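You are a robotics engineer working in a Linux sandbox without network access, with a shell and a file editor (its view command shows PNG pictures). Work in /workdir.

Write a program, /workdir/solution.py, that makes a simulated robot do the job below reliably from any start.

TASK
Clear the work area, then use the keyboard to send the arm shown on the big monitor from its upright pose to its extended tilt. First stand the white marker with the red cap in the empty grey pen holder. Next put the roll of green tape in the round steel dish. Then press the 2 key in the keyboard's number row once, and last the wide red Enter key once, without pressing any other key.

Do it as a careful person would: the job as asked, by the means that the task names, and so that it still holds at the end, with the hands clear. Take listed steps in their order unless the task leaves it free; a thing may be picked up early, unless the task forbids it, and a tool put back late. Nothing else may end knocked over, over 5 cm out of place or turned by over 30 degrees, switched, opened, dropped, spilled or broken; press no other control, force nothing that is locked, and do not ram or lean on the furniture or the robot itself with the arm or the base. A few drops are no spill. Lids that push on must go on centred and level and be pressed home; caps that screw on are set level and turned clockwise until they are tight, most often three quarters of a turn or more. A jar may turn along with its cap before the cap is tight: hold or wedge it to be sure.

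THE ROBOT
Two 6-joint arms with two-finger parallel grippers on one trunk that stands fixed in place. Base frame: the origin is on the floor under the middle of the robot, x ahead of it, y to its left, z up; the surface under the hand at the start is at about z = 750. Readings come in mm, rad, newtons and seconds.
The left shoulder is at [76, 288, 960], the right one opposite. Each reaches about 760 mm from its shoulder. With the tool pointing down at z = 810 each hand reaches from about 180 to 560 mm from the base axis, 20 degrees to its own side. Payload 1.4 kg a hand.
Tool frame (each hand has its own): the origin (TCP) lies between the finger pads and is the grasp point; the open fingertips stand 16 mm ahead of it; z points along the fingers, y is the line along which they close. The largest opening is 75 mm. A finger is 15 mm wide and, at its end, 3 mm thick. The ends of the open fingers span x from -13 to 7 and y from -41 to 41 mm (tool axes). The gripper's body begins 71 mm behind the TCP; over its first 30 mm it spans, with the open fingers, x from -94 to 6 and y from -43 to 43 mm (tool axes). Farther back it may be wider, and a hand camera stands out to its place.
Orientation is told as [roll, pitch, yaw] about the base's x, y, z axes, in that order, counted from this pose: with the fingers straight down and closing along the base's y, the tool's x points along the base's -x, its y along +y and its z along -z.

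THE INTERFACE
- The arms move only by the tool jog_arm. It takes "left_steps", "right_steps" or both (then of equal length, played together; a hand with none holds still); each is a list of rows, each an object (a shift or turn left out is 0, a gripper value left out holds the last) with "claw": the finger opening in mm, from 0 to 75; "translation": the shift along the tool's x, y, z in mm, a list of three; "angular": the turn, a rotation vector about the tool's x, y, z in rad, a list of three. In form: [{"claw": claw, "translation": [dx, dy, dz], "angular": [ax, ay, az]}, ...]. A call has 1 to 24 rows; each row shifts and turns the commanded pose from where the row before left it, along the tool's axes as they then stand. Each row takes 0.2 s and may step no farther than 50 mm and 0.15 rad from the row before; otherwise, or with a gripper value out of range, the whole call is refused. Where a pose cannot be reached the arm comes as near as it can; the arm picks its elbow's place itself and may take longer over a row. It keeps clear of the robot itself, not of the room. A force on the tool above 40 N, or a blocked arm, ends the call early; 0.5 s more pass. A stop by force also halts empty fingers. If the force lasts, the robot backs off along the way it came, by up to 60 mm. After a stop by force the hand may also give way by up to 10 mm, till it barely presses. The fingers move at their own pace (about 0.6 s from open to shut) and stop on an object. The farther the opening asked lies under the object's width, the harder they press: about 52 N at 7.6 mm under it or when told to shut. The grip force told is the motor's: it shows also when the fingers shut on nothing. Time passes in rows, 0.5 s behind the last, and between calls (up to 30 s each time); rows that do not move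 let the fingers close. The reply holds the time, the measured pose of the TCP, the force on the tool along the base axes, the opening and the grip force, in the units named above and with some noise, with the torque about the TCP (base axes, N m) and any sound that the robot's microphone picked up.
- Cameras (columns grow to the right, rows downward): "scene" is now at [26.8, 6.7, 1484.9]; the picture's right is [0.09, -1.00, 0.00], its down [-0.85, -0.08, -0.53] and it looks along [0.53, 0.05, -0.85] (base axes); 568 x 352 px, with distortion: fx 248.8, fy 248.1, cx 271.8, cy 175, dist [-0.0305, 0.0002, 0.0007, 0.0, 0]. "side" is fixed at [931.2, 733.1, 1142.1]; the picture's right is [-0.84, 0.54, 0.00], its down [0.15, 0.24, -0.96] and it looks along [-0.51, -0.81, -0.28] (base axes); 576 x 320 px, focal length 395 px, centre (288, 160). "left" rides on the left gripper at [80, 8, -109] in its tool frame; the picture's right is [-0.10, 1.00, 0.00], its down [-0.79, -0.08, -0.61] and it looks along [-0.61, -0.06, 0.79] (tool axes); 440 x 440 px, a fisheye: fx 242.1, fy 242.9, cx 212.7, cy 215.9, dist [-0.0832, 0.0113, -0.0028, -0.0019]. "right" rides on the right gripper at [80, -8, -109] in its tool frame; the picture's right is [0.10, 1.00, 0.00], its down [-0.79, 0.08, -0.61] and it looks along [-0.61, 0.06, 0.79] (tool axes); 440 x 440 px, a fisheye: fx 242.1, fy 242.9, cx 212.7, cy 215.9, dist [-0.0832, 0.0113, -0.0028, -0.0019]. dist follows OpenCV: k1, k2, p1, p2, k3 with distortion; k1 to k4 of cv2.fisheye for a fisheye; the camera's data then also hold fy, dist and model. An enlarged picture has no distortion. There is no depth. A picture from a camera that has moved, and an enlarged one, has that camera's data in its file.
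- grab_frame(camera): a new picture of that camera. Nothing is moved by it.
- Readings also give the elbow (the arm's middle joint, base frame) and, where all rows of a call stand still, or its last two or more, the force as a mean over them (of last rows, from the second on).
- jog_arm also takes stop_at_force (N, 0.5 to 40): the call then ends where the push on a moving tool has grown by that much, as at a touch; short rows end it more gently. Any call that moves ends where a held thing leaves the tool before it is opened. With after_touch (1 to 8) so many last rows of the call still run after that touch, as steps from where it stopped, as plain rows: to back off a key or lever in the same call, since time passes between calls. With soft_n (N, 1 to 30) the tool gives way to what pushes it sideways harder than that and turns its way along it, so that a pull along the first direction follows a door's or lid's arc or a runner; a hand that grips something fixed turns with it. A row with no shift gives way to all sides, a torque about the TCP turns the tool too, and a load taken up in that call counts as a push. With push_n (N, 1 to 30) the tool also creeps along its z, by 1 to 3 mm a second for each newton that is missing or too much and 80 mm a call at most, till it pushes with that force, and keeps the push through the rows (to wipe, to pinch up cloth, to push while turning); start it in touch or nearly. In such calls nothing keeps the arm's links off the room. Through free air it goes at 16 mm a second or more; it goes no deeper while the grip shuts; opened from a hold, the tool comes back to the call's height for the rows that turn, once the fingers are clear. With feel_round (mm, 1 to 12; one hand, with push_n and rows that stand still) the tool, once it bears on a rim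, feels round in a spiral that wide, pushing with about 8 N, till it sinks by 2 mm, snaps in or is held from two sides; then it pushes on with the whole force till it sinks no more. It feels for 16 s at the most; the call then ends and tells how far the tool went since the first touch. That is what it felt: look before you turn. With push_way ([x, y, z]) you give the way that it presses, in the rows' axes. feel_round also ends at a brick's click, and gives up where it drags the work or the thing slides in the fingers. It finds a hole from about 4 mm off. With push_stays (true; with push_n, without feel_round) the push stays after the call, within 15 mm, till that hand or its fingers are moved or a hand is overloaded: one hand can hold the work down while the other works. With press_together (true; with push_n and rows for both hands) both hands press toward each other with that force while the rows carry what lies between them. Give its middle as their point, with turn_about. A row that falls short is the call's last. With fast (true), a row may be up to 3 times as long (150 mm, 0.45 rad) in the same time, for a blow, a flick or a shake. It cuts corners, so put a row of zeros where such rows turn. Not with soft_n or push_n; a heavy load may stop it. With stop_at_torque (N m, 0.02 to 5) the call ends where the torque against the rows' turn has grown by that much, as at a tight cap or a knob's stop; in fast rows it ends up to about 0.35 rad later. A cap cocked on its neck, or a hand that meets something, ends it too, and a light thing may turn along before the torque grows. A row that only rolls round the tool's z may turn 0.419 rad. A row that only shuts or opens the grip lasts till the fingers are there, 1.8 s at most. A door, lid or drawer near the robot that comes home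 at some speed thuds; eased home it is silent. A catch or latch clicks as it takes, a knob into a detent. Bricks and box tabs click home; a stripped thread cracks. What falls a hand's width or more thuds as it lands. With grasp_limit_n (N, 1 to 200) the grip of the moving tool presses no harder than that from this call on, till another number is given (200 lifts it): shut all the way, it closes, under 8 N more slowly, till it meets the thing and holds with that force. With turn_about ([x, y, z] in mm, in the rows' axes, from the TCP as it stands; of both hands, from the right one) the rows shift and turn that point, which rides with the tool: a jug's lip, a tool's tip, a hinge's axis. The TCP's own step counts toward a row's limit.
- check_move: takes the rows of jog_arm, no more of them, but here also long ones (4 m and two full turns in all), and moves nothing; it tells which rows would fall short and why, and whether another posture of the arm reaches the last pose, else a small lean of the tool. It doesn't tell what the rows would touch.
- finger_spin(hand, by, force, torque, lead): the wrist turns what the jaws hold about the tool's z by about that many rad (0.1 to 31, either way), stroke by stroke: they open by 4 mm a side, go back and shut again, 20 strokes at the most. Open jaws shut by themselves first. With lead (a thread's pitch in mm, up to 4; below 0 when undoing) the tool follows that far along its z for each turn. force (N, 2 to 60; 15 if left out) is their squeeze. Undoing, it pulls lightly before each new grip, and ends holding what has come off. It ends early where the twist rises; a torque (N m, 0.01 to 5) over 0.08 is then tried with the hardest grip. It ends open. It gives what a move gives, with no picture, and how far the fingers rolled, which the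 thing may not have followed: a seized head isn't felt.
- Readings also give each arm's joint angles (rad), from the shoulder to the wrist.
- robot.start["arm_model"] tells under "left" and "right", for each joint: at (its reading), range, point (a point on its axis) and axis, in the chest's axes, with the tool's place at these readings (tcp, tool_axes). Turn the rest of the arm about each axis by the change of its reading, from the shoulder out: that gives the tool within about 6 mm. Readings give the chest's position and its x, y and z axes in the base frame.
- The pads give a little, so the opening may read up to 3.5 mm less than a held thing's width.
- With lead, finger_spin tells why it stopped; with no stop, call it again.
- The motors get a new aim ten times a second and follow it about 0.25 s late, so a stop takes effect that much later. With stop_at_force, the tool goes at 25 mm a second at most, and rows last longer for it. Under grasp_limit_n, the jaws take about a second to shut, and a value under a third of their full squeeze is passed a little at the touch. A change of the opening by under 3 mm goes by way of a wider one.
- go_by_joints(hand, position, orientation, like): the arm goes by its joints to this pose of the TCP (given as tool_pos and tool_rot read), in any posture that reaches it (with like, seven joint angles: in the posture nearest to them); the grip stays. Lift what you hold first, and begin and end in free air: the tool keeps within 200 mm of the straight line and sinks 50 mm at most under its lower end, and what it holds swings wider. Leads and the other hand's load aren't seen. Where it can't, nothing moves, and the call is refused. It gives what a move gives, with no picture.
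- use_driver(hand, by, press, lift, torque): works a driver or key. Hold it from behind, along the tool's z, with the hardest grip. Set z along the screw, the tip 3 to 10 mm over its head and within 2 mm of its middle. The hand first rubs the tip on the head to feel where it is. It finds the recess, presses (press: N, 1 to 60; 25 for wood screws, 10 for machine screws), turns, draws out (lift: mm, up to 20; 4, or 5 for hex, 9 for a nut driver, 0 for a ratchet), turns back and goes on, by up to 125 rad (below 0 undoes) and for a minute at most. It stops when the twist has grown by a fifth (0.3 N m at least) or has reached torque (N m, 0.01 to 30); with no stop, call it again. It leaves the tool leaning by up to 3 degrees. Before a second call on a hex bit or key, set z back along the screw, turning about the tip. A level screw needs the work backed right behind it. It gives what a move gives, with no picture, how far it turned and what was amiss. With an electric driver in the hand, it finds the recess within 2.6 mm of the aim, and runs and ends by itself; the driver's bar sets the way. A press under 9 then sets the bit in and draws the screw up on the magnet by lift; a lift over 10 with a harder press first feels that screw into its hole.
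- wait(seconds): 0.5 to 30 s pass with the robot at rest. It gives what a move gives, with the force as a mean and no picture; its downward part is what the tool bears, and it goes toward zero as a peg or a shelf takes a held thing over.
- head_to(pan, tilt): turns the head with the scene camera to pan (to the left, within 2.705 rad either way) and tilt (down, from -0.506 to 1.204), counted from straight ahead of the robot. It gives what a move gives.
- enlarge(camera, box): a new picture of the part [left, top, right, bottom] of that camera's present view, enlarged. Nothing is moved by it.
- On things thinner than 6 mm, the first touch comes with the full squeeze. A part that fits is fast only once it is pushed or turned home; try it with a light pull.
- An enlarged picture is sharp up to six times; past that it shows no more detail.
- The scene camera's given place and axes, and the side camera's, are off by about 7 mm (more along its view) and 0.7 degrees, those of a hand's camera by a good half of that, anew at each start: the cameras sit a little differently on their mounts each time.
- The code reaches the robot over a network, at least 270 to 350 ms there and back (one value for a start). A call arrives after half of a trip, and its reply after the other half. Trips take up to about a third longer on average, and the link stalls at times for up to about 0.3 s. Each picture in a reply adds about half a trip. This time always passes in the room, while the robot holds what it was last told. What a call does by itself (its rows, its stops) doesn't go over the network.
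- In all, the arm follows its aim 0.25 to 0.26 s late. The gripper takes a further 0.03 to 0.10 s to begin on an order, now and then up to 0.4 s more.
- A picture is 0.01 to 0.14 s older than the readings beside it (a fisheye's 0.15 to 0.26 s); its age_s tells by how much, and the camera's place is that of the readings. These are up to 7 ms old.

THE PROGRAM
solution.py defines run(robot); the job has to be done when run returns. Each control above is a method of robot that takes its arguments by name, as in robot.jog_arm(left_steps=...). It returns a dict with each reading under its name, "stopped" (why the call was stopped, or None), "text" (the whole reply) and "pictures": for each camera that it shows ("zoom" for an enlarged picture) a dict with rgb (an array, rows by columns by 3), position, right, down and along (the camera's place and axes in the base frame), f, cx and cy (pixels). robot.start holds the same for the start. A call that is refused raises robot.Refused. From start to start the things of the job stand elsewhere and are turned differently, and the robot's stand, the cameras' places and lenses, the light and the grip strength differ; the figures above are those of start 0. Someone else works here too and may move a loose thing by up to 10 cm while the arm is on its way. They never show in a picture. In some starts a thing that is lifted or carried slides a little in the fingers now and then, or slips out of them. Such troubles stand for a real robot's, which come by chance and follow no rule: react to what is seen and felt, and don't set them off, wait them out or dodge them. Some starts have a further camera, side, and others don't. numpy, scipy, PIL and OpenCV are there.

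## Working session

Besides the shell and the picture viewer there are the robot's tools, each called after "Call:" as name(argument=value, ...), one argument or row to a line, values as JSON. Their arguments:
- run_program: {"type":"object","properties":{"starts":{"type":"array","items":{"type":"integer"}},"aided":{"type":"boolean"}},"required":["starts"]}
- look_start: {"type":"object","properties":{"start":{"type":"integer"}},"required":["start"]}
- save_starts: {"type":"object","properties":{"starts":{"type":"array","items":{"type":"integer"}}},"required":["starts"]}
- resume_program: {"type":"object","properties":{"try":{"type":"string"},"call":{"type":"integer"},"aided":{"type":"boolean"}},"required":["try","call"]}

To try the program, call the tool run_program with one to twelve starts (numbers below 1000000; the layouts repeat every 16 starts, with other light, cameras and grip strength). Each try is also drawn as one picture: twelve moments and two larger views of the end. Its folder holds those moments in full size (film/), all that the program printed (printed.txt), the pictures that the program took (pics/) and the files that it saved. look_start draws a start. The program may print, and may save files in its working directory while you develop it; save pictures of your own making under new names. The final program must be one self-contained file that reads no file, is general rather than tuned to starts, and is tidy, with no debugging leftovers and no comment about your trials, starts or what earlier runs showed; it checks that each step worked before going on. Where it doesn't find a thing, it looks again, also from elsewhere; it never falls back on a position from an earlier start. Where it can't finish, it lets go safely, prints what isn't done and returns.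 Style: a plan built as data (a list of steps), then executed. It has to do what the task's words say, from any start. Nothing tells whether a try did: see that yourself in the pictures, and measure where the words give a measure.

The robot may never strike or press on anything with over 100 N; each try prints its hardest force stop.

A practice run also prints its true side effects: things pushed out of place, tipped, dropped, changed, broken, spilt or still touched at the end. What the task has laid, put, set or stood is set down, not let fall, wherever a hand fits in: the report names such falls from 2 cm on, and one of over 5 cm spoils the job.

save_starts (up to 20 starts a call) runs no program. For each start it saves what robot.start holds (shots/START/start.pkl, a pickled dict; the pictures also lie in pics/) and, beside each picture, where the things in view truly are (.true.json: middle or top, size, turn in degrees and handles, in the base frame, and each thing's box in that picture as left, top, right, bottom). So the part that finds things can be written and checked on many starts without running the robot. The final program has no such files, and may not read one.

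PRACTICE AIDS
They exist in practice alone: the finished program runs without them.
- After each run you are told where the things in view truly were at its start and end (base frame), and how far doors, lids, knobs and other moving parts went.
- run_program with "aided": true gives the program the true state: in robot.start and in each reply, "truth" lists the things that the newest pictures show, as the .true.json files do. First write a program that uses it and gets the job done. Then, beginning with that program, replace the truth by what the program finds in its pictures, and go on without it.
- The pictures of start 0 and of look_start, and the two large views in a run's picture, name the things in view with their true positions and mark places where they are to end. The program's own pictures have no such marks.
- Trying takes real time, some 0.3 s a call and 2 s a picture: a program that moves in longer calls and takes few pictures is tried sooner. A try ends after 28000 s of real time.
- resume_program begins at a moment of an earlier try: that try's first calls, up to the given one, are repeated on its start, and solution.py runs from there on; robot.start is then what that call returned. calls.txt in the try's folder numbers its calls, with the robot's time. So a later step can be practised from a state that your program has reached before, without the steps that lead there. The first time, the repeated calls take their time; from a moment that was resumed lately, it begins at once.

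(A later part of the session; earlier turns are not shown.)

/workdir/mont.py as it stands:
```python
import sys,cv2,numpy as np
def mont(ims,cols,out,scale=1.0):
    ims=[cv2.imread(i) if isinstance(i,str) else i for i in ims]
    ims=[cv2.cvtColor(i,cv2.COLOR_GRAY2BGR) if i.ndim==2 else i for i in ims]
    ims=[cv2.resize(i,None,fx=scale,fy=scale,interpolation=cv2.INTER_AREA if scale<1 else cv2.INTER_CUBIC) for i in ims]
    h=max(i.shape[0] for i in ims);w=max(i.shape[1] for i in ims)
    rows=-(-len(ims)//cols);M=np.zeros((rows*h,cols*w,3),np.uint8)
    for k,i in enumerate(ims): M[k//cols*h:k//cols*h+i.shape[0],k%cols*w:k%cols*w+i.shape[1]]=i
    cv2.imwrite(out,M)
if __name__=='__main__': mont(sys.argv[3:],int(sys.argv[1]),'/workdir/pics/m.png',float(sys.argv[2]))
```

```bash
cd /workdir; cat src/c_world.py src/d_arm.py
```

```text
# ---------------------------------------------------------------- what is known

class Belief:
    """A Kalman filter over the errors of arms and cameras and the places of the things."""

    def __init__(self):
        self.spreads = {("scene", "mount"): [7, 7, 10, 0.013, 0.013, 0.013],
                        ("scene", "root"): [3, 3, 3],
                        ("scene", "play"): [0.5, 0.5, 0.5, 0.002, 0.002, 0.002],
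                        "keyboard": [1, 1, 0.01], **{thing: [1, 1, 1] for thing in THINGS}}
        for side in SIDES:
            self.spreads.update({(side, "mount"): [4, 4, 4, 0.007, 0.007, 0.007],
                                 (side, "root"): [8, 8, 8],
                                 (side, "joints"): np.radians([1, 1, 1, 2.5, 2, 2]),
                                 (side, "play"): np.radians([0.15] * 6)})
        ends = np.cumsum([len(spread) for spread in self.spreads.values()])
        self.slots = {name: np.arange(end - len(spread), end) for (name, spread), end in zip(self.spreads.items(), ends)}
        self.estimate = np.zeros(ends[-1]), np.diag(np.concatenate(list(self.spreads.values())) ** 2)

    @property
    def state(self):
        return self.split(self.estimate[0])

    def split(self, values):
        return {name: values[..., slot] for name, slot in self.slots.items()}

    def renewed(self, estimate, name, value, spread):
        """The estimate with all knowledge about one part replaced."""
        mean, covariance = (part.copy() for part in estimate)
        slot = self.slots[name]
        covariance[slot, :] = covariance[:, slot] = 0
        mean[slot], covariance[slot, slot] = value, np.square(spread)
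        return mean, covariance

    def corrected(self, estimate, misfit):
        """The estimate that also makes misfit(state) small, and how much the two disagreed."""
        prior, covariance = estimate
        scale = np.sqrt(np.diag(covariance))
        weights = np.linalg.inv(covariance / np.outer(scale, scale))
        probes = 1e-4 * np.vstack([np.zeros(len(prior)), np.eye(len(prior))])
        x = np.zeros(len(prior))
        for _ in range(4):
            misfits = misfit(self.split(prior + (x + probes) * scale)).reshape(len(probes), -1)
            slopes = (misfits[1:] - misfits[0]).T / 1e-4
            target = slopes @ x - misfits[0]
            remaining = np.linalg.inv(weights + slopes.T @ slopes)
            x = remaining @ slopes.T @ target
        discord = x @ weights @ x + np.sum((target - slopes @ x) ** 2)
        return (prior + x * scale, remaining * np.outer(scale, scale)), discord

    def observe(self, camera, misfit, changes=()):
        """Takes in a sighting; of the changes (name, value, spread, price) one is assumed if it pays."""
        before = self.renewed(self.estimate, (camera, "play"), 0, self.spreads[camera, "play"])
        options = [(*self.corrected(before, misfit), 0)]
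        options += [(*self.corrected(self.renewed(before, *change), misfit), price) for *change, price in changes]
        self.estimate = min(options, key=lambda option: option[1] + option[2])[0]


class World:
    """The robot's newest readings, and where things are believed to be."""

    def __init__(self, robot):
        self.robot, self.readings = robot, dict(robot.start)
        self.belief = Belief()
        self.headings = {}  # of the things that are known to rest somewhere
        self.keyboard_known = self.holder_filled = False
        self.sounds = []
        self.random = np.random.default_rng(0)

    def call(self, control, **arguments):
        try:
            reply = getattr(self.robot, control)(**arguments)
        except self.robot.Refused as refusal:
            raise Setback(f"{control} was refused: {refusal}") from refusal
        self.readings.update(reply)
        if reply.get("heard"):
            self.sounds.append(reply["heard"])
        return reply

    def place(self, thing):
        return self.belief.state[thing]

    def pose(self, thing):
        return shift(self.place(thing)) @ turn(Z, self.headings[thing])

    def keyboard(self, state=None):
        values = (state or self.belief.state)["keyboard"]
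        return shift(values * [1, 1, 0]) @ turn(Z, values[..., 2])

    def beside_keyboard(self, points):
        """How far points are from the keyboard as seen from above; negative over it."""
        return box_distance(carry(inverse(self.keyboard()), points)[..., :2], *np.array(KEYBOARD_BOX)[:, :2])

    def note_thing(self, view, thing, pose):
        seen = carry(inverse(view.pose), pose[:3, 3])
        ray = np.outer(unit(seen), unit(seen))
        weights = (np.eye(3) - ray) / 0.8 + ray / (0.012 * norm(seen))

        def misfit(state):
            return ((inverse(view.locate(state)) @ shift(state[thing]))[..., :3, 3] - seen) @ weights

        on_desk = np.append(pose[:2, 3], DESK_Z + thing.height)
        moved, raised = (thing, on_desk, [100, 100, thing.footing], 20), (thing, on_desk, [100, 100, 25], 35)
        self.belief.observe(view.camera, misfit, [moved, raised])
        self.headings[thing] = heading(view.locate(self.belief.state) @ inverse(view.pose) @ pose)

    def note_laid(self, thing, pose):
        self.belief.estimate = self.belief.renewed(self.belief.estimate, thing, pose[:3, 3], [10, 10, 3])
        self.headings[thing] = heading(pose)

    def note_keyboard(self, view, tops, rays, pose):
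        def misfit(state):
            return np.cross(carry(inverse(view.locate(state)) @ self.keyboard(state), tops), rays) / 0.5

        self.belief.observe(view.camera, misfit, [("keyboard", [*pose[:2, 3], heading(pose)], [100, 100, 0.5], 30)])
        self.keyboard_known = True

    def note_fingertips(self, arm, in_camera):
        def misfit(state):
            return (carry(arm.mount @ nudge(state[arm.side, "mount"]), in_camera) - FINGERTIPS) / 0.4

        self.belief.observe(arm.side, misfit)

    def clearance(self, points, spared=None):
        """How far points are from the desk, the robot's trunk and all known things but one."""
        gaps = [points[..., 2] - DESK_Z, box_distance(points, *SHELF), segment_distance(points, *NECK) - 70]
        if self.keyboard_known:
            gaps.append(keyboard_distance(carry(inverse(self.keyboard()), points)))
        for thing in self.headings:
            local = carry(inverse(self.pose(thing)), points)
            gaps.append(ring_distance(local, (-130, 130), (-200, -thing.height)))  # what it rests on
            if thing is not spared:
                gaps.append(thing.distance(local))
            if thing is HOLDER and self.holder_filled:
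                gaps.append(ring_distance(local, (-50, 50), (50, 2 * MARKER_HALF - thing.height)))
        return np.min(gaps, 0)
# ---------------------------------------------------------------- moving an arm

FRICTION_LAG = np.array([3, 12, 6, 5.5, 6, 4.5]) / 1000  # how far each joint stops short of its aim
REST_POSTURES = np.array([[1.0, 0.13, 1.6, 1.4, 0, 0], [-0.1, 0.55, 1.0, 1.4, 0, 0]])  # aside, and ahead


def jog_rows(step):
    """Rows, each within the limits, that add up to a change of the tool's pose."""
    whole = np.r_[step[:3, 3], rotation_vector(step)]
    count = int(max(norm(whole[:3]) / 48, norm(whole[3:]) / 0.145)) + 1
    poses = nudge(np.linspace(0, whole, count + 1))
    return [{"translation": part[:3, 3].tolist(), "angular": rotation_vector(part).tolist()}
            for part in inverse(poses[:-1]) @ poses[1:]]


@dataclass
class Load:
    """A thing in a hand."""
    handling: "Handling"
    grip: np.ndarray      # the tool's pose in the thing's frame
    taken_at: np.ndarray  # the tool's pose when the fingers shut


class Arm:
    """One arm. Its joints are as the motors read them; its tool poses are those believed true."""

    def __init__(self, world, side):
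        self.world, self.side = world, side
        self.aim, self.aim_exact = self.read_pose(), False
        self.mount = inverse(self.aim) @ stated_pose(world.readings["pictures"][side])
        self.rests = REST_POSTURES * [SIDES[side], 1, 1, 1, 1, 1]
        self.lag = FRICTION_LAG.copy()
        self.load = None

    def reading(self, name):
        return self.world.readings[f"{self.side}_{name}"]

    def read_pose(self):
        rotation = Rotation.from_euler("xyz", self.reading("tool_rot")).as_rotvec()
        return shift(self.reading("tool_pos")) @ turn(rotation) @ TOOL_DOWN

    @property
    def joints(self):
        return solve_joints(self.side, self.read_pose())

    @property
    def opening(self):
        return self.reading("grip_width")

    @property
    def tool(self):
        return self.links(self.joints)[-1]

    def offsets(self, state):
        return state[self.side, "joints"] + state[self.side, "play"]

    def links(self, joints, state=None):
        state = state or self.world.belief.state
        return [shift(state[self.side, "root"]) @ link for link in link_poses(self.side, joints + self.offsets(state))]

    def solve(self, tools):
        state = self.world.belief.state
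        return solve_joints(self.side, shift(-state[self.side, "root"]) @ tools) - self.offsets(state)

    def gaps(self, joints, opening, spared=None, load=None):
        """The balls of the arm and its load at lists of joints: their middles, radii and free room."""
        links = self.links(joints)
        parts = body_parts(self.side, opening)
        if load:
            shape = load.handling.shape
            parts["load"] = 6, np.c_[carry(inverse(load.grip), shape[:, :3]), shape[:, 3]]
        placed = {name: carry(links[index], rows[:, :3]) for name, (index, rows) in parts.items()}
        other_root = arm_root(self.side) * [1, -1, 1]
        gaps = []
        for name, middles in placed.items():
            gap = np.minimum(self.world.clearance(middles, spared),
                             segment_distance(middles, other_root - 60 * Z, other_root + 260 * Z) - 90)
            if name in ("finger", "thumb", "camera", "load"):
                for link in ("upper arm", "forearm"):
                    gap = np.minimum(gap, segment_distance(middles, placed[link][:, :1], placed[link][:, -1:]) - 50)
            gaps.append(gap)
        radii = np.concatenate([rows[:, 3] for _, rows in parts.values()])
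        return np.concatenate(list(placed.values()), 1), radii, np.concatenate(gaps, 1) - radii

    def hiding(self, joints, sight):
        """How much the arm blocks a line of sight at lists of joints, from 0 to 1."""
        middles, radii, _ = self.gaps(joints, self.opening)
        return ramp((segment_distance(middles, *sight) - radii).min(1), 35, -15)

    def awkwardness(self, tools, opening, spared=None, least_margin=2.0):
        """What speaks against each tool pose: joints near their limits and tight room."""
        joints = self.solve(tools)
        room = joint_room(joints)
        costs = np.full(room.shape[:-1], np.inf)
        reached = room.min(-1) > 0
        if reached.any():
            middles, radii, gaps = self.gaps(joints[reached], opening, spared)
            from_pads = norm((carry(inverse(tools[reached]), middles) - PINCH) * [1, 0, 1])
            margins = np.maximum(least_margin, np.minimum(0.2 * from_pads, 30))
            free = np.minimum((gaps / margins).min(1), 1)
            costs[reached] = np.exp(-room[reached] / 0.15).sum(1) + np.where(free > 0.3, 6 * (1 - free) ** 2, np.inf)
        return costs

    def path_costs(self, paths):
        """The lengths of paths, and what speaks against them."""
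        flat = paths.reshape(-1, 6)
        middles, radii, gaps = self.gaps(flat, self.opening, load=self.load)
        gap = gaps.min(1).reshape(len(paths), -1)
        height = (middles[..., 2] - radii - DESK_Z).min(1).reshape(gap.shape)
        room = joint_room(paths).min(2)
        tight = ramp(gap, 35, -35) ** 2 * 4 + ramp(height, 65, 0) ** 2
        if self.load:
            places = (self.links(paths)[-1] @ inverse(self.load.grip))[..., :3, 3]
            stray = segment_distance(places, places[0, 0], places[0, -1] + Z)
            over_keys = ramp(self.world.beside_keyboard(places), self.load.handling.thing.size, 0)
            tight += (np.maximum(stray - 30, 0) / 100) ** 2 + 0.5 * over_keys
        length = norm(np.diff(paths, axis=1) * [1, 1, 1, 0.5, 0.5, 0.3]).sum(1)
        blocked = np.maximum(min(12, *gap[0, [0, -1]] - 3) - gap.min(1), 0) + 100 * np.maximum(
            min(0, room[0, 0]) - room.min(1), 0)
        return length * (1 + 8 * tight.mean(1)) + 10 * blocked, blocked > 0

    def route(self, goal):
        """A smooth path of joints to the goal, bent round what is in the way."""
        share = np.linspace(0, 1, 25)[:, None]
        bows = np.hstack([np.sin(np.pi * share), np.sin(2 * np.pi * share) / 2, np.sin(3 * np.pi * share) / 4])
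        path = self.joints + share * (goal - self.joints)
        size = min(1.0, norm(goal - self.joints))
        for round_, spread in enumerate([0.25, 0.15, 0.08, 0.05] + [0.5, 0.3, 0.15, 0.08] * 3):
            bends = self.world.random.normal(0, spread * size, (60, 3, 6))
            bends[0] = 0
            paths = path + bows @ bends
            costs, blocked = self.path_costs(paths)
            path = paths[costs.argmin()]
            if round_ % 4 == 3 and not blocked[costs.argmin()]:
                return path
        raise Setback(f"the {self.side} arm finds no free way")

    def timed(self, path, stride):
        """The path in steps of one row, which begin and end gently."""
        poses = forward(self.side, path)
        steps = inverse(poses[:-1]) @ poses[1:]
        run = np.r_[0, np.cumsum(np.maximum(norm(steps[:, :3, 3]), 290 * norm(rotation_vector(steps))) + 1e-9)]
        count = int(run[-1] / stride) + 3
        pace = np.minimum(np.minimum(np.arange(count) + 1, count - np.arange(count)), 3)
        marks = np.cumsum(pace) / pace.sum() * run[-1]
        return np.transpose([np.interp(marks, run, angles) for angles in path.T])

    def jog(self, rows):
        for first in range(0, len(rows), 24):
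            reply = self.world.call("jog_arm", **{f"{self.side}_steps": rows[first:first + 24]})
            if reply["stopped"]:
                self.aim, self.aim_exact = self.read_pose(), False
                raise Setback(f"the {self.side} arm stopped: {reply['stopped']}")

    def follow(self, path):
        """Leads the joints along a path, aiming ahead by as much as friction holds them back."""
        start = self.joints
        ways = np.tanh(np.diff(path, axis=0, prepend=[start]) / 2e-4)
        aims = path + self.lag * ways
        poses = np.concatenate([[self.aim], forward(self.side, aims)])
        self.aim = poses[-1]
        self.jog([row for step in inverse(poses[:-1]) @ poses[1:] for row in jog_rows(step)])
        slid = (np.abs(ways[-1]) > 0.9) & ((self.joints - start) * ways[-1] > 0.003)
        felt = np.clip((aims[-1] - self.joints) * np.sign(ways[-1]), 0.3 * FRICTION_LAG, 2.2 * FRICTION_LAG)
        self.lag += 0.4 * (felt - self.lag) * slid

    def line(self, tool, stride=12):
        """A timed path on which the tool goes straight to a pose."""
        step = inverse(self.tool) @ tool
        path = self.solve(self.tool @ nudge(np.linspace(0, np.r_[step[:3, 3], rotation_vector(step)], 12)))
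        if joint_room(path[1:]).min() < min(-0.04, joint_room(self.joints).min()):
            raise Setback(f"the {self.side} arm cannot go straight there")
        return self.timed(path, stride)

    def miss(self, tool):
        """Where the pinch is, counted from where the pose would have it."""
        return carry(self.tool, PINCH) - carry(tool, PINCH)

    def slide(self, tool, tolerance=np.inf, stride=12):
        """Goes straight to a pose, and corrects what is left beyond the tolerance."""
        self.follow(self.line(tool, stride))
        for _ in range(3):
            if norm(self.miss(tool)) > tolerance:
                self.follow(self.line(tool))

    def travel(self, goal):
        """Brings the joints to a goal through free air."""
        if joint_room(goal).min() < -0.04:
            raise Setback(f"the {self.side} arm does not reach there")
        if np.abs(goal - self.joints).max() > 0.025:
            self.follow(self.timed(self.route(goal), 38))

    def go(self, tool):
        self.travel(self.solve(tool))

    def rise(self):
        """Lifts the hand clear of the desk, and makes sure where the motors aim."""
        height = np.clip(DESK_Z + 200 - self.tool[2, 3], 0, 70)
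        inward = unit(arm_root(self.side) - self.tool[:3, 3]) * [1, 1, 0]
        for offset in (Z, Z + 0.3 * inward, Z - 0.3 * inward, 0.5 * Z):
            raised = shift(offset * height) @ self.tool
            if height > 5 and joint_room(self.solve(raised)).min() > -0.02:
                self.slide(raised, stride=25)
                break
        if not self.aim_exact:
            self.aim = self.read_pose()
            self.world.call("go_by_joints", hand=self.side, position=self.reading("tool_pos"),
                            orientation=self.reading("tool_rot"), like=self.reading("joint angles"))
            self.aim_exact = True

    def rest(self, posture=0):
        if np.abs(self.rests[posture] - self.joints).max() > 0.1 or not self.aim_exact:
            self.rise()
            self.travel(self.rests[posture])

    def rest_clear_of(self, sight):
        self.rest((self.hiding(self.rests, sight) + [0, 0.2]).argmin())

    def set_fingers(self, opening):
        if abs(opening - self.opening) > 2:
            self.jog([{"claw": float(opening)}])
```

View /workdir/runs/009_start100/film.png

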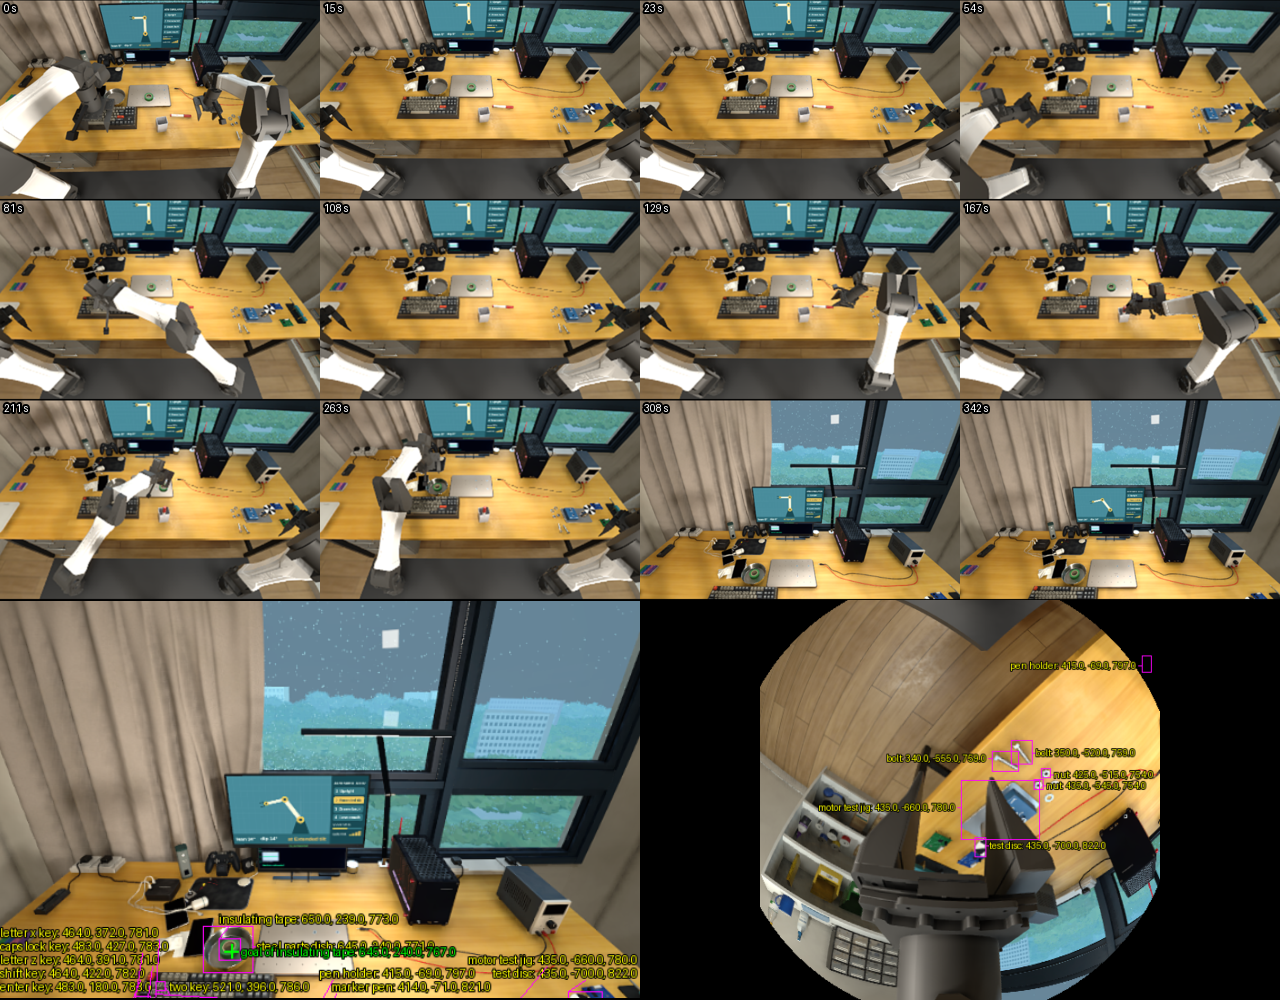

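```bash
cd /workdir; cat src/e_eyes.py; grep -n "DISH\|FLOOR" src/b_vision.py
```

```text
# ---------------------------------------------------------------- looking

MOVED_AT_MOST = 120.0  # how far around its last place a thing is sought first
AIMING_ERRORS = sorted(grid(range(-2, 3), range(-1, 2), range(-1, 2)) * 0.07, key=norm)  # of a hand's camera


def agreed(sightings):
    """The points on which enough of the (points, trust) sightings agree, or None."""
    points, trust = (np.array(column) for column in zip(*sightings))
    votes = max((norm(points[:, None] - points).max(2) < 1.5) * trust, key=sum)
    return np.average(points, 0, votes) if votes.sum() > 1.6 else None


class Eyes:
    """Takes pictures and tells the world what they show."""

    def __init__(self, world, arms):
        self.world, self.arms = world, arms
        self.frames = dict(world.readings["pictures"])  # the newest whole picture of each camera
        self.keyboard_finder = KeyboardFinder()

    def view(self, camera, picture):
        arm = self.arms.get(camera)
        joints = arm and arm.joints

        def locate(state):
            if arm:
                return arm.links(joints, state)[-1] @ arm.mount @ nudge(state[camera, "mount"])
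            return shift(state[camera, "root"]) @ stated_pose(picture) @ nudge(state[camera, "mount"] + state[camera, "play"])

        return View(picture, camera, locate, self.world.belief.state)

    def lens(self, camera):
        """The camera as it now stands, for telling where things would appear."""
        return self.view(camera, self.frames[camera])

    def shoot(self, camera, pixels=None):
        """A new picture: all that the camera sees, or enlarged around some pixels."""
        if camera in self.arms:
            self.world.call("wait", seconds=0.5)
        if pixels is not None:
            size = self.frames[camera]["rgb"].shape[1::-1]
            low, high = np.clip([pixels.min(0), pixels.max(0)], 0, size)
            if 20 < min(high - low) and max(high - low) < (230 if camera in self.arms else 400):
                reply = self.world.call("enlarge", camera=camera, box=[*low.tolist(), *high.tolist()])
                return self.view(camera, reply["pictures"]["zoom"])
        self.frames[camera] = self.world.call("grab_frame", camera=camera)["pictures"][camera]
        return self.view(camera, self.frames[camera])

    def turn_head(self, pan, tilt):
        self.world.call("head_to", pan=float(np.clip(pan, -2.6, 2.6)), tilt=float(np.clip(tilt, 0, 1.15)))
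        return self.look("scene")

    def look(self, camera, target=None, radius=0.0):
        """A new picture, enlarged around a target if one is given, with the arms marked as hiding."""
        pixels = None
        if target is not None:
            region, lens = ball_surfaces(balls(target, radius)), self.lens(camera)
            if camera == "scene" and not lens.shows(region).all():
                toward = target - lens.eye
                lens = self.turn_head(np.arctan2(toward[1], toward[0]), np.arctan2(-toward[2], norm(toward[:2])))
            pixels = lens.pixels(region)
        view = self.shoot(camera, pixels)
        for side, arm in self.arms.items():
            links = arm.links(arm.joints)
            for name, (index, rows) in body_parts(side, arm.opening).items():
                if (side, name) != (camera, "camera"):
                    view.hide(carry(links[index], ball_surfaces(rows)))
        return view

    def free_arms(self):
        return [] if any(arm.load for arm in self.arms.values()) else list(self.arms.values())

    def sight(self, target):
        return np.asarray(self.frames["scene"]["position"]), target

    def clear_sight(self, target):
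        for arm in self.free_arms():
            arm.rest_clear_of(self.sight(target))

    def sweep(self):
        """Yields wide views with the head turned ever elsewhere, then with the arms elsewhere too."""
        for posture in range(len(REST_POSTURES)):
            for arm in self.free_arms():
                arm.rest(posture)
            for pan in (0.0, -0.9, 0.9):
                yield self.turn_head(pan, 0.95)

    def look_past_load(self, camera, target=None, radius=0.0):
        view = self.look(camera, target, radius)
        for arm in self.arms.values():
            if arm.load:
                view.hide(carry(arm.tool @ inverse(arm.load.grip), ball_surfaces(arm.load.handling.shape)))
        return view

    def spot(self, camera, thing, around=None, radius=MOVED_AT_MOST):
        """Looks for a resting thing near a place, or else its last one; tells whether it was seen."""
        around = self.world.place(thing) if around is None else around
        view = self.look_past_load(camera, around, thing.size + radius)
        pose = find_resting(view, thing, around, radius + norm(np.array(thing.spot)), around[2] - thing.height)
        if pose is None or self.world.beside_keyboard(pose[:3, 3]) < 0:
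            return False
        self.world.note_thing(view, thing, pose)
        return True

    def spot_with_both(self, arm, thing):
        """Looks for a thing with the head and with a hand; tells whether either saw it."""
        return any([self.spot("scene", thing), self.spot(arm.side, thing, radius=30)])

    def find(self, thing):
        """Finds a thing with the head's camera, wherever it is."""
        if thing in self.world.headings:
            self.clear_sight(self.world.place(thing))
            if self.spot("scene", thing):
                return
        z = DESK_Z + thing.height
        for view in self.sweep():
            spots = find_spots(view, thing.colour, z + thing.spot[2], thing.rings, ORIGIN, 950, 6)
            if any(self.spot("scene", thing, np.append(spot[:2], z), 50)
                   for spot in spots if self.world.beside_keyboard(spot) > 0):
                return
        raise Setback(f"the {thing.name} is not to be seen")

    def glance(self, arm, thing):
        """Shifts a hand a little, so that its camera sees a thing past the fingers and their load."""
        view = self.look_past_load(arm.side)
        offsets = np.vstack([circle(radius, 15, 12) for radius in (60, 100)])
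        shown = view.shows(self.world.place(thing) + circle(thing.size / 2, thing.height) - offsets[:, None]).mean(1)
        tools = shift(offsets) @ arm.tool
        costs = arm.awkwardness(tools, arm.opening) - 4 * shown + norm(offsets) / 100
        if np.isfinite(costs.min()):
            arm.go(tools[costs.argmin()])
        return self.spot(arm.side, thing)

    def spot_keyboard(self, camera, pose=None):
        """Reads the keys near a pose, or else the last one: all of them, or the nearest ones enlarged."""
        pose = self.world.keyboard() if pose is None else pose
        eye = self.lens(camera).eye
        nearest = np.mean(sorted(carry(pose, LETTER_KEYS), key=lambda top: norm(top - eye))[:14], 0)
        for middle, radius in ((carry(pose, KEY_TOPS["U"]), 190), (nearest, min(0.4 * norm(nearest - eye), 110))):
            view = self.look(camera, middle, radius)
            for error in AIMING_ERRORS if camera in self.arms else [ORIGIN]:
                sighting = self.keyboard_finder.track(view, view.pose @ turn(error) @ inverse(view.pose) @ pose)
                if sighting:
                    self.world.note_keyboard(view, *sighting)
                    return True
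        return False

    def find_keyboard(self):
        if self.world.keyboard_known:
            self.clear_sight(carry(self.world.keyboard(), KEY_TOPS["U"]))
            if self.spot_keyboard("scene"):
                return
        for view in self.sweep():
            if any(self.spot_keyboard("scene", pose) for pose in self.keyboard_finder.guesses(view)):
                return
        raise Setback("the keyboard is not to be seen")

    def spot_fingertips(self, arm):
        """Where the open fingertips appear, in the camera's frame, and how much to trust that."""
        region = ball_surfaces(balls(carry(arm.tool, FINGERTIPS), 30))
        view = self.shoot(arm.side, self.lens(arm.side).pixels(region))
        borders, slack = partial(finger_borders, opening=arm.opening), np.array([5, 5, 5, 0.01, 0.001, 0.01])
        fits = [fit_outline(view, borders, start, start, slack, (7, 7, 4, 2, 1, 1))
                for start in arm.tool @ shift(grid([-4, 4], [-4, 4], [-8, 0, 8]))]
        best = max(fits, key=lambda fit: fit.match)
        return carry(inverse(view.pose) @ best.pose, FINGERTIPS), ramp(best.match, 0.6, 1)

    def spot_load(self, arm):
        """Measures how a thing sits in the fingers, by the camera that sees more of it."""
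        thing, pinch = arm.load.handling.thing, arm.tool @ shift(PINCH)
        starts = pinch @ turn(Y, [0, -0.15, 0.15, -0.3, 0.3, -0.5, 0.5]) @ shift(-PINCH) @ inverse(arm.load.grip)
        fits = []
        for camera, slack in ((arm.side, [8, 1, 8, 0.02, 0.1, 0.02]), ("scene", [6, 3, 6, 0.02, 0.1, 0.02])):
            view = self.look(camera, starts[0, :3, 3], thing.size + 25)
            fits += [fit_outline(view, thing.borders, start, pinch, np.array(slack), least_shown=0.3) for start in starts]
        best = max(fits, key=lambda fit: fit.support)
        if best.support > 15:
            arm.load.grip = inverse(best.pose) @ arm.tool
        return best.support > 15

    def viewpoints(self, arm, targets, nearest, farthest, count=2000):
        """Tool poses, well in free air, from which a hand's camera looks down on one of the targets."""
        target = self.world.random.choice(targets, count)
        away = target - arm_root(arm.side)
        swing, tilt, roll, distance = self.world.random.uniform(
            [-1.3, -0.4, -0.5, nearest], [1.3, 0.8, 0.5, farthest], (count, 4)).T
        ahead = arm.mount[:3, 3] + distance[:, None] * unit(Z - 0.25 * X)
        tools = (shift(target) @ turn(Z, np.arctan2(away[:, 1], away[:, 0]) + swing) @ turn(X, roll)
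                 @ pointing(ORIGIN, 0.0, tilt, ahead))
        steep = unit((tools @ arm.mount)[:, :3, 3] - target)[:, 2] > 0.55
        tools = tools[steep & (tools[:, 2, 3] > DESK_Z + 100)]
        costs = arm.awkwardness(tools, arm.opening, least_margin=50)
        if costs.min() > 2:
            raise Setback(f"the {arm.side} hand has no place to look from")
        return tools[costs < costs.min() + 0.5]

    def peer(self, arm, target):
        """Brings a hand's camera to where it sees a target well."""
        tools = self.viewpoints(arm, [target], 200, 290)
        arm.go(tools[(norm(arm.solve(tools) - arm.joints) + 3 * tools[:, 2, 2]).argmin()])

    def calibrate(self, arm):
        """Learns an arm's errors from the keyboard and its fingertips, seen in unlike postures."""
        arm.set_fingers(WIDE_OPEN)
        visited, sightings, fingertips = [], 0, [self.spot_fingertips(arm)]
        while sightings < 4 or agreed(fingertips) is None:
            if len(visited) == 10:
                raise Setback(f"the {arm.side} hand's camera does not make out the keyboard and its fingers")
            tools = self.viewpoints(arm, carry(self.world.keyboard(), [KEY_TOPS[key] for key in "THIL"]), 190, 330)
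            joints = arm.solve(tools)
            novelty = norm(joints[:, None] - visited).min(1) if visited else -norm(joints - np.median(joints, 0))
            arm.go(tools[novelty.argmax()])
            visited.append(arm.joints)
            sightings += self.spot_keyboard(arm.side)
            if agreed(fingertips) is None:
                fingertips.append(self.spot_fingertips(arm))
        self.world.note_fingertips(arm, agreed(fingertips))

    def read_monitor(self):
        """What the monitor behind the keyboard shows; None if it cannot be made out."""
        keyboard = self.world.keyboard()
        for aside in (0.0, -0.7, 0.7):
            wide = self.turn_head(heading(keyboard) + np.pi / 2 + aside, 0.4)
            for pixel in screen_guesses(wide):
                half = wide.focal * [0.45, 0.28]
                shown = read_screen(self.shoot("scene", np.array([pixel - half, pixel + half])), keyboard)
                if shown:
                    return shown
        return None
129:DISH_RADIUS, DISH_FLOOR_RADIUS, DISH_HEIGHT = 74.7, 63.0, 41.5
130:FLOOR_THICKNESS = 3.0
188:    return border(eye, closed(circle(DISH_RADIUS, 0, 72)), ORIGIN, GREY, 5)
217:    return segment_distance(profile, np.array([DISH_FLOOR_RADIUS + 2, -DISH_HEIGHT]), np.array([DISH_RADIUS - 2, -2])) - 2.5
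242:DISH = Thing("dish", DISH_HEIGHT, dish_distance, dish_borders, is_grey, (0, 0, 0), (58, 72, 76, 84),
244:THINGS = MARKER, HOLDER, TAPE, DISH
```

```bash
cd /workdir; cat dev/harness.py; cat dev/show.py; cat dev/d.sh; grep -n "stow\|lower\|let_go" runs/008_start9/diag.txt | head -20; python - <<'E'
import json,glob
for f in sorted(glob.glob('shots/0/pics/*scene.true.json'))[:1]:
    for t in json.load(open(f)):
        if isinstance(t,dict) and ('dish' in str(t) or 'tape' in str(t) or 'holder' in str(t)): print(t)
E
```

```text
"""Dev wrapper: records calls, prints diagnostics."""
import pickle,time,traceback,os,functools
import numpy as np, cv2
import prog
from prog import *
np.set_printoptions(precision=1,suppress=True,linewidth=200)
NAMES={MARKER:'marker pen',HOLDER:'pen holder',TAPE:'insulating tape',DISH:'steel parts dish'}
LOG=[];OUT=[];TRUTH={};CLOCK=[0];ECHO=[False]
def say(*a):
    s=f"[{len(LOG)} {CLOCK[0]:.0f}s] "+' '.join(str(x) for x in a);OUT.append(s)
    if ECHO[0]: print(s)
class Rec:
    def __init__(s,robot): s.robot=robot;s.start=robot.start;s.Refused=robot.Refused;LOG.append(('start',{},robot.start))
    def __getattr__(s,name):
        def f(**k):
            try: r=getattr(s.robot,name)(**k)
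            except s.Refused as e: LOG.append((name,k,str(e)));raise
            LOG.append((name,k,r));CLOCK[0]=r.get('clock',CLOCK[0])
            for t in r.get('truth',[]): TRUTH[t['name']]=t
            for l in r.get('text','').split('\n'):
                if 'sound' in l.lower() or 'heard' in l.lower(): say('SOUND',l)
            return r
        return f
def short(x):
    if isinstance(x,(Thing,)): return x.name
    if isinstance(x,Handling): return x.thing.name
    if isinstance(x,Arm): return x.side
    if isinstance(x,np.ndarray): return str(x[:3,3] if x.shape==(4,4) else x) if x.shape==(4,4) or x.ndim<2 and x.size<=16 else '..'
    if isinstance(x,tuple): return '('+','.join(short(y) for y in x)+')'
    if isinstance(x,float): return f'{x:.2f}'
    return str(x)[:30]
def wrap(cls,name,after=None,before=False):
    f=getattr(cls,name)
    @functools.wraps(f)
    def g(self,*a,**k):
        if before: say('>',name,*map(short,a))
        r=f(self,*a,**k)
        if not before: say(name,*([self.side] if isinstance(self,Arm) else []),*map(short,a),'->',short(r),after(self,r,*a,**k) if after else '')
        return r
    setattr(cls,name,g)
FITS=[]
_fit=prog.fit_outline
def fit(view,borders,*a,**k):
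    r=_fit(view,borders,*a,**k);FITS.append((len(LOG),view,borders,r,len(a)>3));del FITS[:-400];return r
prog.fit_outline=fit
def best(rough=False):
    c=[f for f in FITS if f[0]==len(LOG) and (rough or not f[4])]
    return max(c,key=lambda f:f[3][1]) if c else None
SHOTS=[]
def shot(tag,rough=False,b=None):
    b=b or best(rough)
    if b is None: return 'nofit'
    n,v,borders,(T,m,su),_=b
    P=v.pixels(carry(T,borders(carry(inverse(T),v.eye))[:,0]));c=(P.min(0)+P.max(0))/2;r=np.ptp(P,axis=0).max()*.65;k=110/r
    M=np.array([[k,0,110-k*c[0]],[0,k,110-k*c[1]]]);im=cv2.warpAffine((v.rgb*(.6+.4*v.clear[...,None])).astype(np.uint8)[:,:,::-1].copy(),M,(220,220))
    for p in P: cv2.circle(im,tuple(((p-c)*k+110).round().astype(int).tolist()),0,(255,60,0),-1)
    cv2.putText(im,f'{n} {v.camera[0]} {tag} {m:.2f}',(2,12),0,.45,(0,0,255));SHOTS.append(im)
    return f'{v.camera[0]} match {m:.2f} sup {su:.0f}'
def true_pos(th):
    t=TRUTH.get(NAMES[th])
    return None if t is None else np.array(t['centre'])+(Z*20.5 if th is DISH else 0)
def a_spot(s,r,camera,thing,*a,**k):
    t=true_pos(thing)
    return shot(thing.name[:4])+(f" at {s.world.place(thing)} h {np.degrees(s.world.headings[thing]):.0f}"+(f" ERR {s.world.place(thing)-t}" if t is not None else '') if r else '')
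def a_load(s,r,arm,*a,**k):
    if not arm.load: return 'gone'
    th=arm.load.handling.thing;t=true_pos(th);G=arm.load.grip
    return ' | '.join(shot('load',b=max(F,key=lambda f:f[3][2])) for F in(FITS[-14:-7],FITS[-7:]))+f" pinch {carry(G,PINCH)} tilt {np.degrees(np.arcsin(-G[2,0])):.1f} x {G[:3,0]*10} y {G[:3,1]*10} w {arm.opening}"+(f" ERR {(arm.tool@inverse(G))[:3,3]-t}" if t is not None else '')
def a_kb(s,r,camera,*a,**k):
    st=s.world.belief.state;t=TRUTH.get('two key')
    return f"kb {st['keyboard']*[1,1,57.3]}"+(f" j {np.degrees(st[camera,'joints'])} root {st[camera,'root']} m {st[camera,'mount']*[1,1,1,57,57,57]} play {np.degrees(st[camera,'play'])*10}" if camera!='scene' else '')
wrap(Eyes,'spot',a_spot);wrap(Eyes,'spot_load',a_load);wrap(Eyes,'spot_keyboard',a_kb);wrap(Eyes,'read_monitor')
wrap(Eyes,'spot_fingertips',lambda s,r,arm:shot('fing',True)+f" d {(carry(arm.mount,r[0])-FINGERTIPS).mean(0)}")
for n in('go','slide'): wrap(Arm,n,lambda s,r,t,*a,**k:f"miss {s.miss(t)} lag {s.lag*1000} F {s.reading('contact_force')}")
wrap(Arm,'set_fingers',lambda s,r,o:s.opening)
for n in('choose_way','close_in','lower','choose_stance'): wrap(Worker,n)
for n in('take','stow','lay_down'): wrap(Worker,n,before=True)
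def pr(*a): say('PRINT',*a);ECHO[0] or print(*a)
prog.print=pr
def save(folder='.'):
    open(folder+'/diag.txt','w').write('\n'.join(OUT)+'\n')
    if SHOTS:
        rows=-(-len(SHOTS)//8);M=np.zeros((rows*220,8*220,3),np.uint8)
        for i,im in enumerate(SHOTS): M[i//8*220:i//8*220+220,i%8*220:i%8*220+220]=im
        cv2.imwrite(folder+'/fits.jpg',M)
def run(robot):
    t=time.process_time()
    try: prog.run(Rec(robot))
    except Exception: print(traceback.format_exc()[-1500:])
    print(f'cpu {time.process_time()-t:.0f}s calls {len(LOG)}')
    save();pickle.dump(LOG,open('log.pkl','wb'))
import pickle,sys,numpy as np
sys.path.insert(0,'/workdir')
from mont import mont
L=pickle.load(open(f'/workdir/runs/{sys.argv[1]}/log.pkl','rb'))
ims=[]
for n in map(int,sys.argv[4:]):
    c,a,r=L[n-1];print(n,c,{k:np.round(v) if k=='box' else v for k,v in a.items() if 'steps' not in k})
    for k,p in r['pictures'].items(): ims.append(np.array(p['rgb'])[:,:,::-1].copy())
mont(ims,int(sys.argv[2]),'/workdir/pics/m.png',float(sys.argv[3]))
#!/bin/sh
# d.sh RUN FROM TO [width]
sed -n "/$2/,/$3/p" /workdir/runs/$1/diag.txt | sed 's/lag \[[^]]*\]//; s/-> None //; s/  */ /g' | cut -c1-${4:-170}
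51:[81 137s] > stow right
62:[100 164s] lower right [-0.   0.  27.5] -> True 
87:[132 216s] > stow left
98:[153 243s] lower left [ -0.   -0.  -21.8] -> True 
```

```bash
cd /workdir; sed -n 87,104p runs/008_start9/diag.txt | cut -c1-220; python - <<'E'
import pickle,numpy as np
for run in ['008_start9','008_start13','008_start42']:
    L=pickle.load(open(f'runs/{run}/log.pkl','rb'))
    print(run)
    last=None
    for i,(c,a,r) in enumerate(L):
        if isinstance(r,dict):
            for t in r.get('truth',[]):
                if t['name']=='insulating tape' and t['centre']!=last:
                    last=t['centre'];print(i+1,c,{k:v for k,v in t.items() if k not in('name','box','boxes')})
                if t['name']=='steel parts dish' and i==0: print(t)
E
```

```text
[132 216s] > stow left
[133 221s] go left [624.8 237.4 837.6] -> None miss [-2.9  0.3 -3.7] lag [ 5.  21.8  4.1  2.7  8.   4.2] F [2.8, -1.5, -2.0]
[134 221s] spot scene dish -> True s match 1.00 sup 48 at [632.7 237.9 791.6] h 0 ERR [-12.3  -2.1   0.1]
[136 223s] spot left dish -> True l match 0.88 sup 45 at [632.6 238.7 791.7] h -0 ERR [-12.4  -1.3   0.2]
[139 225s] spot_load left -> True l match 0.98 sup 70 | s match 1.00 sup 38 pinch [-4.2  0.   3.8] tilt 41.9 x [-7.4 -0.  -6.7] y [-0. 10.  0.] w 59.5 ERR [-11.4  -0.3  -1.1]
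[142 230s] slide left [624.1 238.  830.4] -> None miss [-0.5 -0.4 -1.3] lag [ 5.2 22.8  2.9  2.   7.5  3.6] F [7.9, -1.2, -0.8]
[143 232s] slide left [624.1 238.  810.4] -> None miss [-2.7 -1.4 -9.7] lag [5.2 9.4 7.4 5.2 6.7 3.6] F [3.6, -0.9, 0.5]
[144 232s] spot scene dish -> True s match 1.00 sup 46 at [632.5 238.6 791.7] h 0 ERR [-12.5  -1.4   0.2]
[146 234s] spot left dish -> True l match 0.77 sup 33 at [632.5 238.7 791.7] h 0 ERR [-12.5  -1.3   0.2]
[149 236s] spot_load left -> True l match 0.99 sup 71 | s match 1.00 sup 36 pinch [-4.8  0.2  3.8] tilt 42.0 x [-7.4  0.  -6.7] y [-0.  10.   0.1] w 59.5 ERR [-11.1  -1.6  -1. ]
[153 243s] slide left [623.4 238.1 782.5] -> None miss [8.5 0.6 6. ] lag [ 1.2 12.3 12.8  3.5  8.6  3.5] F [-7.5, 1.0, 3.7]
[153 243s] lower left [ -0.   -0.  -21.8] -> True 
[154 245s] set_fingers left 75.00 -> None 74.5
[155 247s] slide left [626.  238.1 851.6] -> None miss [ 0.4 -0.8 -1.5] lag [ 1.2 19.1  5.1  2.2  8.5  3.5] F [-5.6, 0.8, -2.8]
[156 249s] slide left [626.5 237.3 920.1] -> None miss [ 2.4 -0.4 -0.9] lag [ 1.2 19.1  2.8  1.8  8.5  3.5] F [-11.0, 1.8, -2.1]
[158 254s] spot scene dish -> True s match 0.98 sup 78 at [632.5 238.6 791.7] h 0 ERR [-12.5  -1.4   0.2]
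[160 260s] go left [579.9 261.8 921.9] -> None miss [-0.3 -1.8  0. ] lag [ 2.5 11.1  4.3  6.   5.   2. ] F [-8.7, 0.0, -2.4]
[162 261s] PRINT Done: put the tape in the dish
008_start9
1 start {'centre': [646.0, 3.0, 775.0], 'size': [62.0, 62.0, 19.0], 'yaw': -90.0, 'tilt': 0, 'foot_top_z': [766.0, 785.0]}
{'name': 'steel parts dish', 'centre': [645.0, 240.0, 771.0], 'size': [150.0, 146.0, 42.0], 'yaw': -90.0, 'tilt': 0, 'foot_top_z': [750.0, 792.0]}
128 jog_arm {'centre': [648.0, 1.0, 776.0], 'size': [62.0, 62.0, 19.0], 'yaw': -90.0, 'tilt': 0, 'foot_top_z': [766.0, 785.0]}
129 jog_arm {'centre': [638.0, 5.0, 820.0], 'size': [62.0, 62.0, 19.0], 'yaw': -90.0, 'tilt': 1, 'foot_top_z': [809.0, 830.0]}
133 jog_arm {'centre': [642.0, 237.0, 822.0], 'size': [62.0, 62.0, 19.0], 'yaw': -75.0, 'tilt': 10, 'foot_top_z': [807.0, 838.0]}
138 enlarge {'centre': [642.0, 237.0, 823.0], 'size': [62.0, 62.0, 19.0], 'yaw': -75.0, 'tilt': 10, 'foot_top_z': [807.0, 838.0]}
140 jog_arm {'centre': [642.0, 239.0, 811.0], 'size': [62.0, 62.0, 19.0], 'yaw': -75.0, 'tilt': 12, 'foot_top_z': [794.0, 827.0]}
141 jog_arm {'centre': [642.0, 240.0, 811.0], 'size': [62.0, 62.0, 19.0], 'yaw': -75.0, 'tilt': 12, 'foot_top_z': [794.0, 827.0]}
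142 jog_arm {'centre': [644.0, 239.0, 817.0], 'size': [62.0, 62.0, 19.0], 'yaw': -75.0, 'tilt': 11, 'foot_top_z': [801.0, 833.0]}
143 jog_arm {'centre': [642.0, 240.0, 790.0], 'size': [62.0, 62.0, 19.0], 'yaw': -75.0, 'tilt': 12, 'foot_top_z': [773.0, 807.0]}
150 jog_arm {'centre': [649.0, 240.0, 779.0], 'size': [62.0, 62.0, 19.0], 'yaw': -75.0, 'tilt': 10, 'foot_top_z': [763.0, 794.0]}
151 jog_arm {'centre': [652.0, 239.0, 778.0], 'size': [62.0, 62.0, 19.0], 'yaw': -75.0, 'tilt': 9, 'foot_top_z': [763.0, 793.0]}
152 jog_arm {'centre': [653.0, 239.0, 778.0], 'size': [62.0, 62.0, 19.0], 'yaw': -75.0, 'tilt': 9, 'foot_top_z': [763.0, 793.0]}
154 jog_arm {'centre': [652.0, 239.0, 773.0], 'size': [62.0, 62.0, 19.0], 'yaw': -75.0, 'tilt': 0, 'foot_top_z': [764.0, 783.0]}
008_start13
1 start {'centre': [646.0, 3.0, 775.0], 'size': [62.0, 62.0, 19.0], 'yaw': -90.0, 'tilt': 0, 'foot_top_z': [766.0, 785.0]}
{'name': 'steel parts dish', 'centre': [674.0, 255.0, 771.0], 'size': [150.0, 146.0, 42.0], 'yaw': -179.0, 'tilt': 0, 'foot_top_z': [750.0, 792.0]}
135 jog_arm {'centre': [646.0, 3.0, 776.0], 'size': [62.0, 62.0, 19.0], 'yaw': -90.0, 'tilt': 0, 'foot_top_z': [766.0, 785.0]}
136 jog_arm {'centre': [638.0, 8.0, 822.0], 'size': [62.0, 62.0, 19.0], 'yaw': -90.0, 'tilt': 1, 'foot_top_z': [811.0, 832.0]}
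140 jog_arm {'centre': [662.0, 254.0, 815.0], 'size': [62.0, 62.0, 19.0], 'yaw': -80.0, 'tilt': 11, 'foot_top_z': [799.0, 832.0]}
147 jog_arm {'centre': [661.0, 255.0, 808.0], 'size': [62.0, 62.0, 19.0], 'yaw': -80.0, 'tilt': 12, 'foot_top_z': [791.0, 824.0]}
148 jog_arm {'centre': [664.0, 256.0, 811.0], 'size': [62.0, 62.0, 19.0], 'yaw': -80.0, 'tilt': 11, 'foot_top_z': [795.0, 827.0]}
149 jog_arm {'centre': [664.0, 256.0, 816.0], 'size': [62.0, 62.0, 19.0], 'yaw': -80.0, 'tilt': 11, 'foot_top_z': [800.0, 832.0]}
150 jog_arm {'centre': [665.0, 256.0, 818.0], 'size': [62.0, 62.0, 19.0], 'yaw': -80.0, 'tilt': 11, 'foot_top_z': [803.0, 834.0]}
151 jog_arm {'centre': [664.0, 256.0, 796.0], 'size': [62.0, 62.0, 19.0], 'yaw': -80.0, 'tilt': 11, 'foot_top_z': [780.0, 812.0]}
153 wait {'centre': [663.0, 256.0, 796.0], 'size': [62.0, 62.0, 19.0], 'yaw': -80.0, 'tilt': 11, 'foot_top_z': [779.0, 812.0]}
155 wait {'centre': [663.0, 256.0, 795.0], 'size': [62.0, 62.0, 19.0], 'yaw': -80.0, 'tilt': 11, 'foot_top_z': [779.0, 812.0]}
158 jog_arm {'centre': [672.0, 255.0, 778.0], 'size': [62.0, 62.0, 19.0], 'yaw': -80.0, 'tilt': 9, 'foot_top_z': [763.0, 793.0]}
159 jog_arm {'centre': [675.0, 255.0, 778.0], 'size': [62.0, 62.0, 19.0], 'yaw': -80.0, 'tilt': 8, 'foot_top_z': [763.0, 792.0]}
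160 jog_arm {'centre': [674.0, 255.0, 778.0], 'size': [62.0, 62.0, 19.0], 'yaw': -80.0, 'tilt': 8, 'foot_top_z': [763.0, 792.0]}
162 jog_arm {'centre': [674.0, 255.0, 773.0], 'size': [62.0, 62.0, 19.0], 'yaw': -80.0, 'tilt': 0, 'foot_top_z': [764.0, 783.0]}
008_start42
1 start {'centre': [424.0, -561.0, 775.0], 'size': [62.0, 62.0, 19.0], 'yaw': -135.0, 'tilt': 0, 'foot_top_z': [766.0, 785.0]}
{'name': 'steel parts dish', 'centre': [590.0, -392.0, 771.0], 'size': [150.0, 146.0, 42.0], 'yaw': -135.0, 'tilt': 0, 'foot_top_z': [750.0, 792.0]}
136 jog_arm {'centre': [455.0, -601.0, 775.0], 'size': [62.0, 62.0, 19.0], 'yaw': -142.0, 'tilt': 0, 'foot_top_z': [766.0, 785.0]}
151 jog_arm {'centre': [456.0, -601.0, 776.0], 'size': [62.0, 62.0, 19.0], 'yaw': -142.0, 'tilt': 0, 'foot_top_z': [766.0, 785.0]}
152 jog_arm {'centre': [450.0, -597.0, 827.0], 'size': [62.0, 62.0, 19.0], 'yaw': -142.0, 'tilt': 1, 'foot_top_z': [817.0, 837.0]}
156 jog_arm {'centre': [588.0, -389.0, 818.0], 'size': [62.0, 62.0, 19.0], 'yaw': -121.0, 'tilt': 1, 'foot_top_z': [808.0, 827.0]}
162 enlarge {'centre': [589.0, -389.0, 818.0], 'size': [62.0, 62.0, 19.0], 'yaw': -121.0, 'tilt': 1, 'foot_top_z': [808.0, 827.0]}
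163 jog_arm {'centre': [588.0, -389.0, 814.0], 'size': [62.0, 62.0, 19.0], 'yaw': -121.0, 'tilt': 1, 'foot_top_z': [804.0, 824.0]}
164 jog_arm {'centre': [584.0, -389.0, 787.0], 'size': [62.0, 62.0, 19.0], 'yaw': -121.0, 'tilt': 2, 'foot_top_z': [777.0, 798.0]}
171 jog_arm {'centre': [593.0, -390.0, 774.0], 'size': [62.0, 62.0, 19.0], 'yaw': -121.0, 'tilt': 0, 'foot_top_z': [764.0, 783.0]}
172 jog_arm {'centre': [594.0, -390.0, 773.0], 'size': [62.0, 62.0, 19.0], 'yaw': -121.0, 'tilt': 0, 'foot_top_z': [764.0, 783.0]}
```

```bash
cd /workdir; grep -n "spot.*dish" runs/008_start9/diag.txt | cut -c1-80; python dev/show.py 008_start9 3 0.8 115 149 162
```

```text
7:[22 24s] spot scene dish [637.  235.  791.5] 50 -> True s match 0.98 sup 78 at
69:[111 184s] spot scene dish -> True s match 0.98 sup 78 at [630.  238.7 791.5]
72:[115 191s] spot left dish -> True l match 0.93 sup 71 at [632.1 238.2 791.6] 
89:[134 221s] spot scene dish -> True s match 1.00 sup 48 at [632.7 237.9 791.6]
90:[136 223s] spot left dish -> True l match 0.88 sup 45 at [632.6 238.7 791.7] 
94:[144 232s] spot scene dish -> True s match 1.00 sup 46 at [632.5 238.6 791.7]
95:[146 234s] spot left dish -> True l match 0.77 sup 33 at [632.5 238.7 791.7] 
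102:[158 254s] spot scene dish -> True s match 0.98 sup 78 at [632.5 238.6 791.7
115 enlarge {'camera': 'left', 'box': array([127.,  25., 315., 208.])}
149 enlarge {'camera': 'scene', 'box': array([186., 132., 220., 166.])}
162 enlarge {'camera': 'left', 'box': array([155.,  57., 289., 184.])}
```

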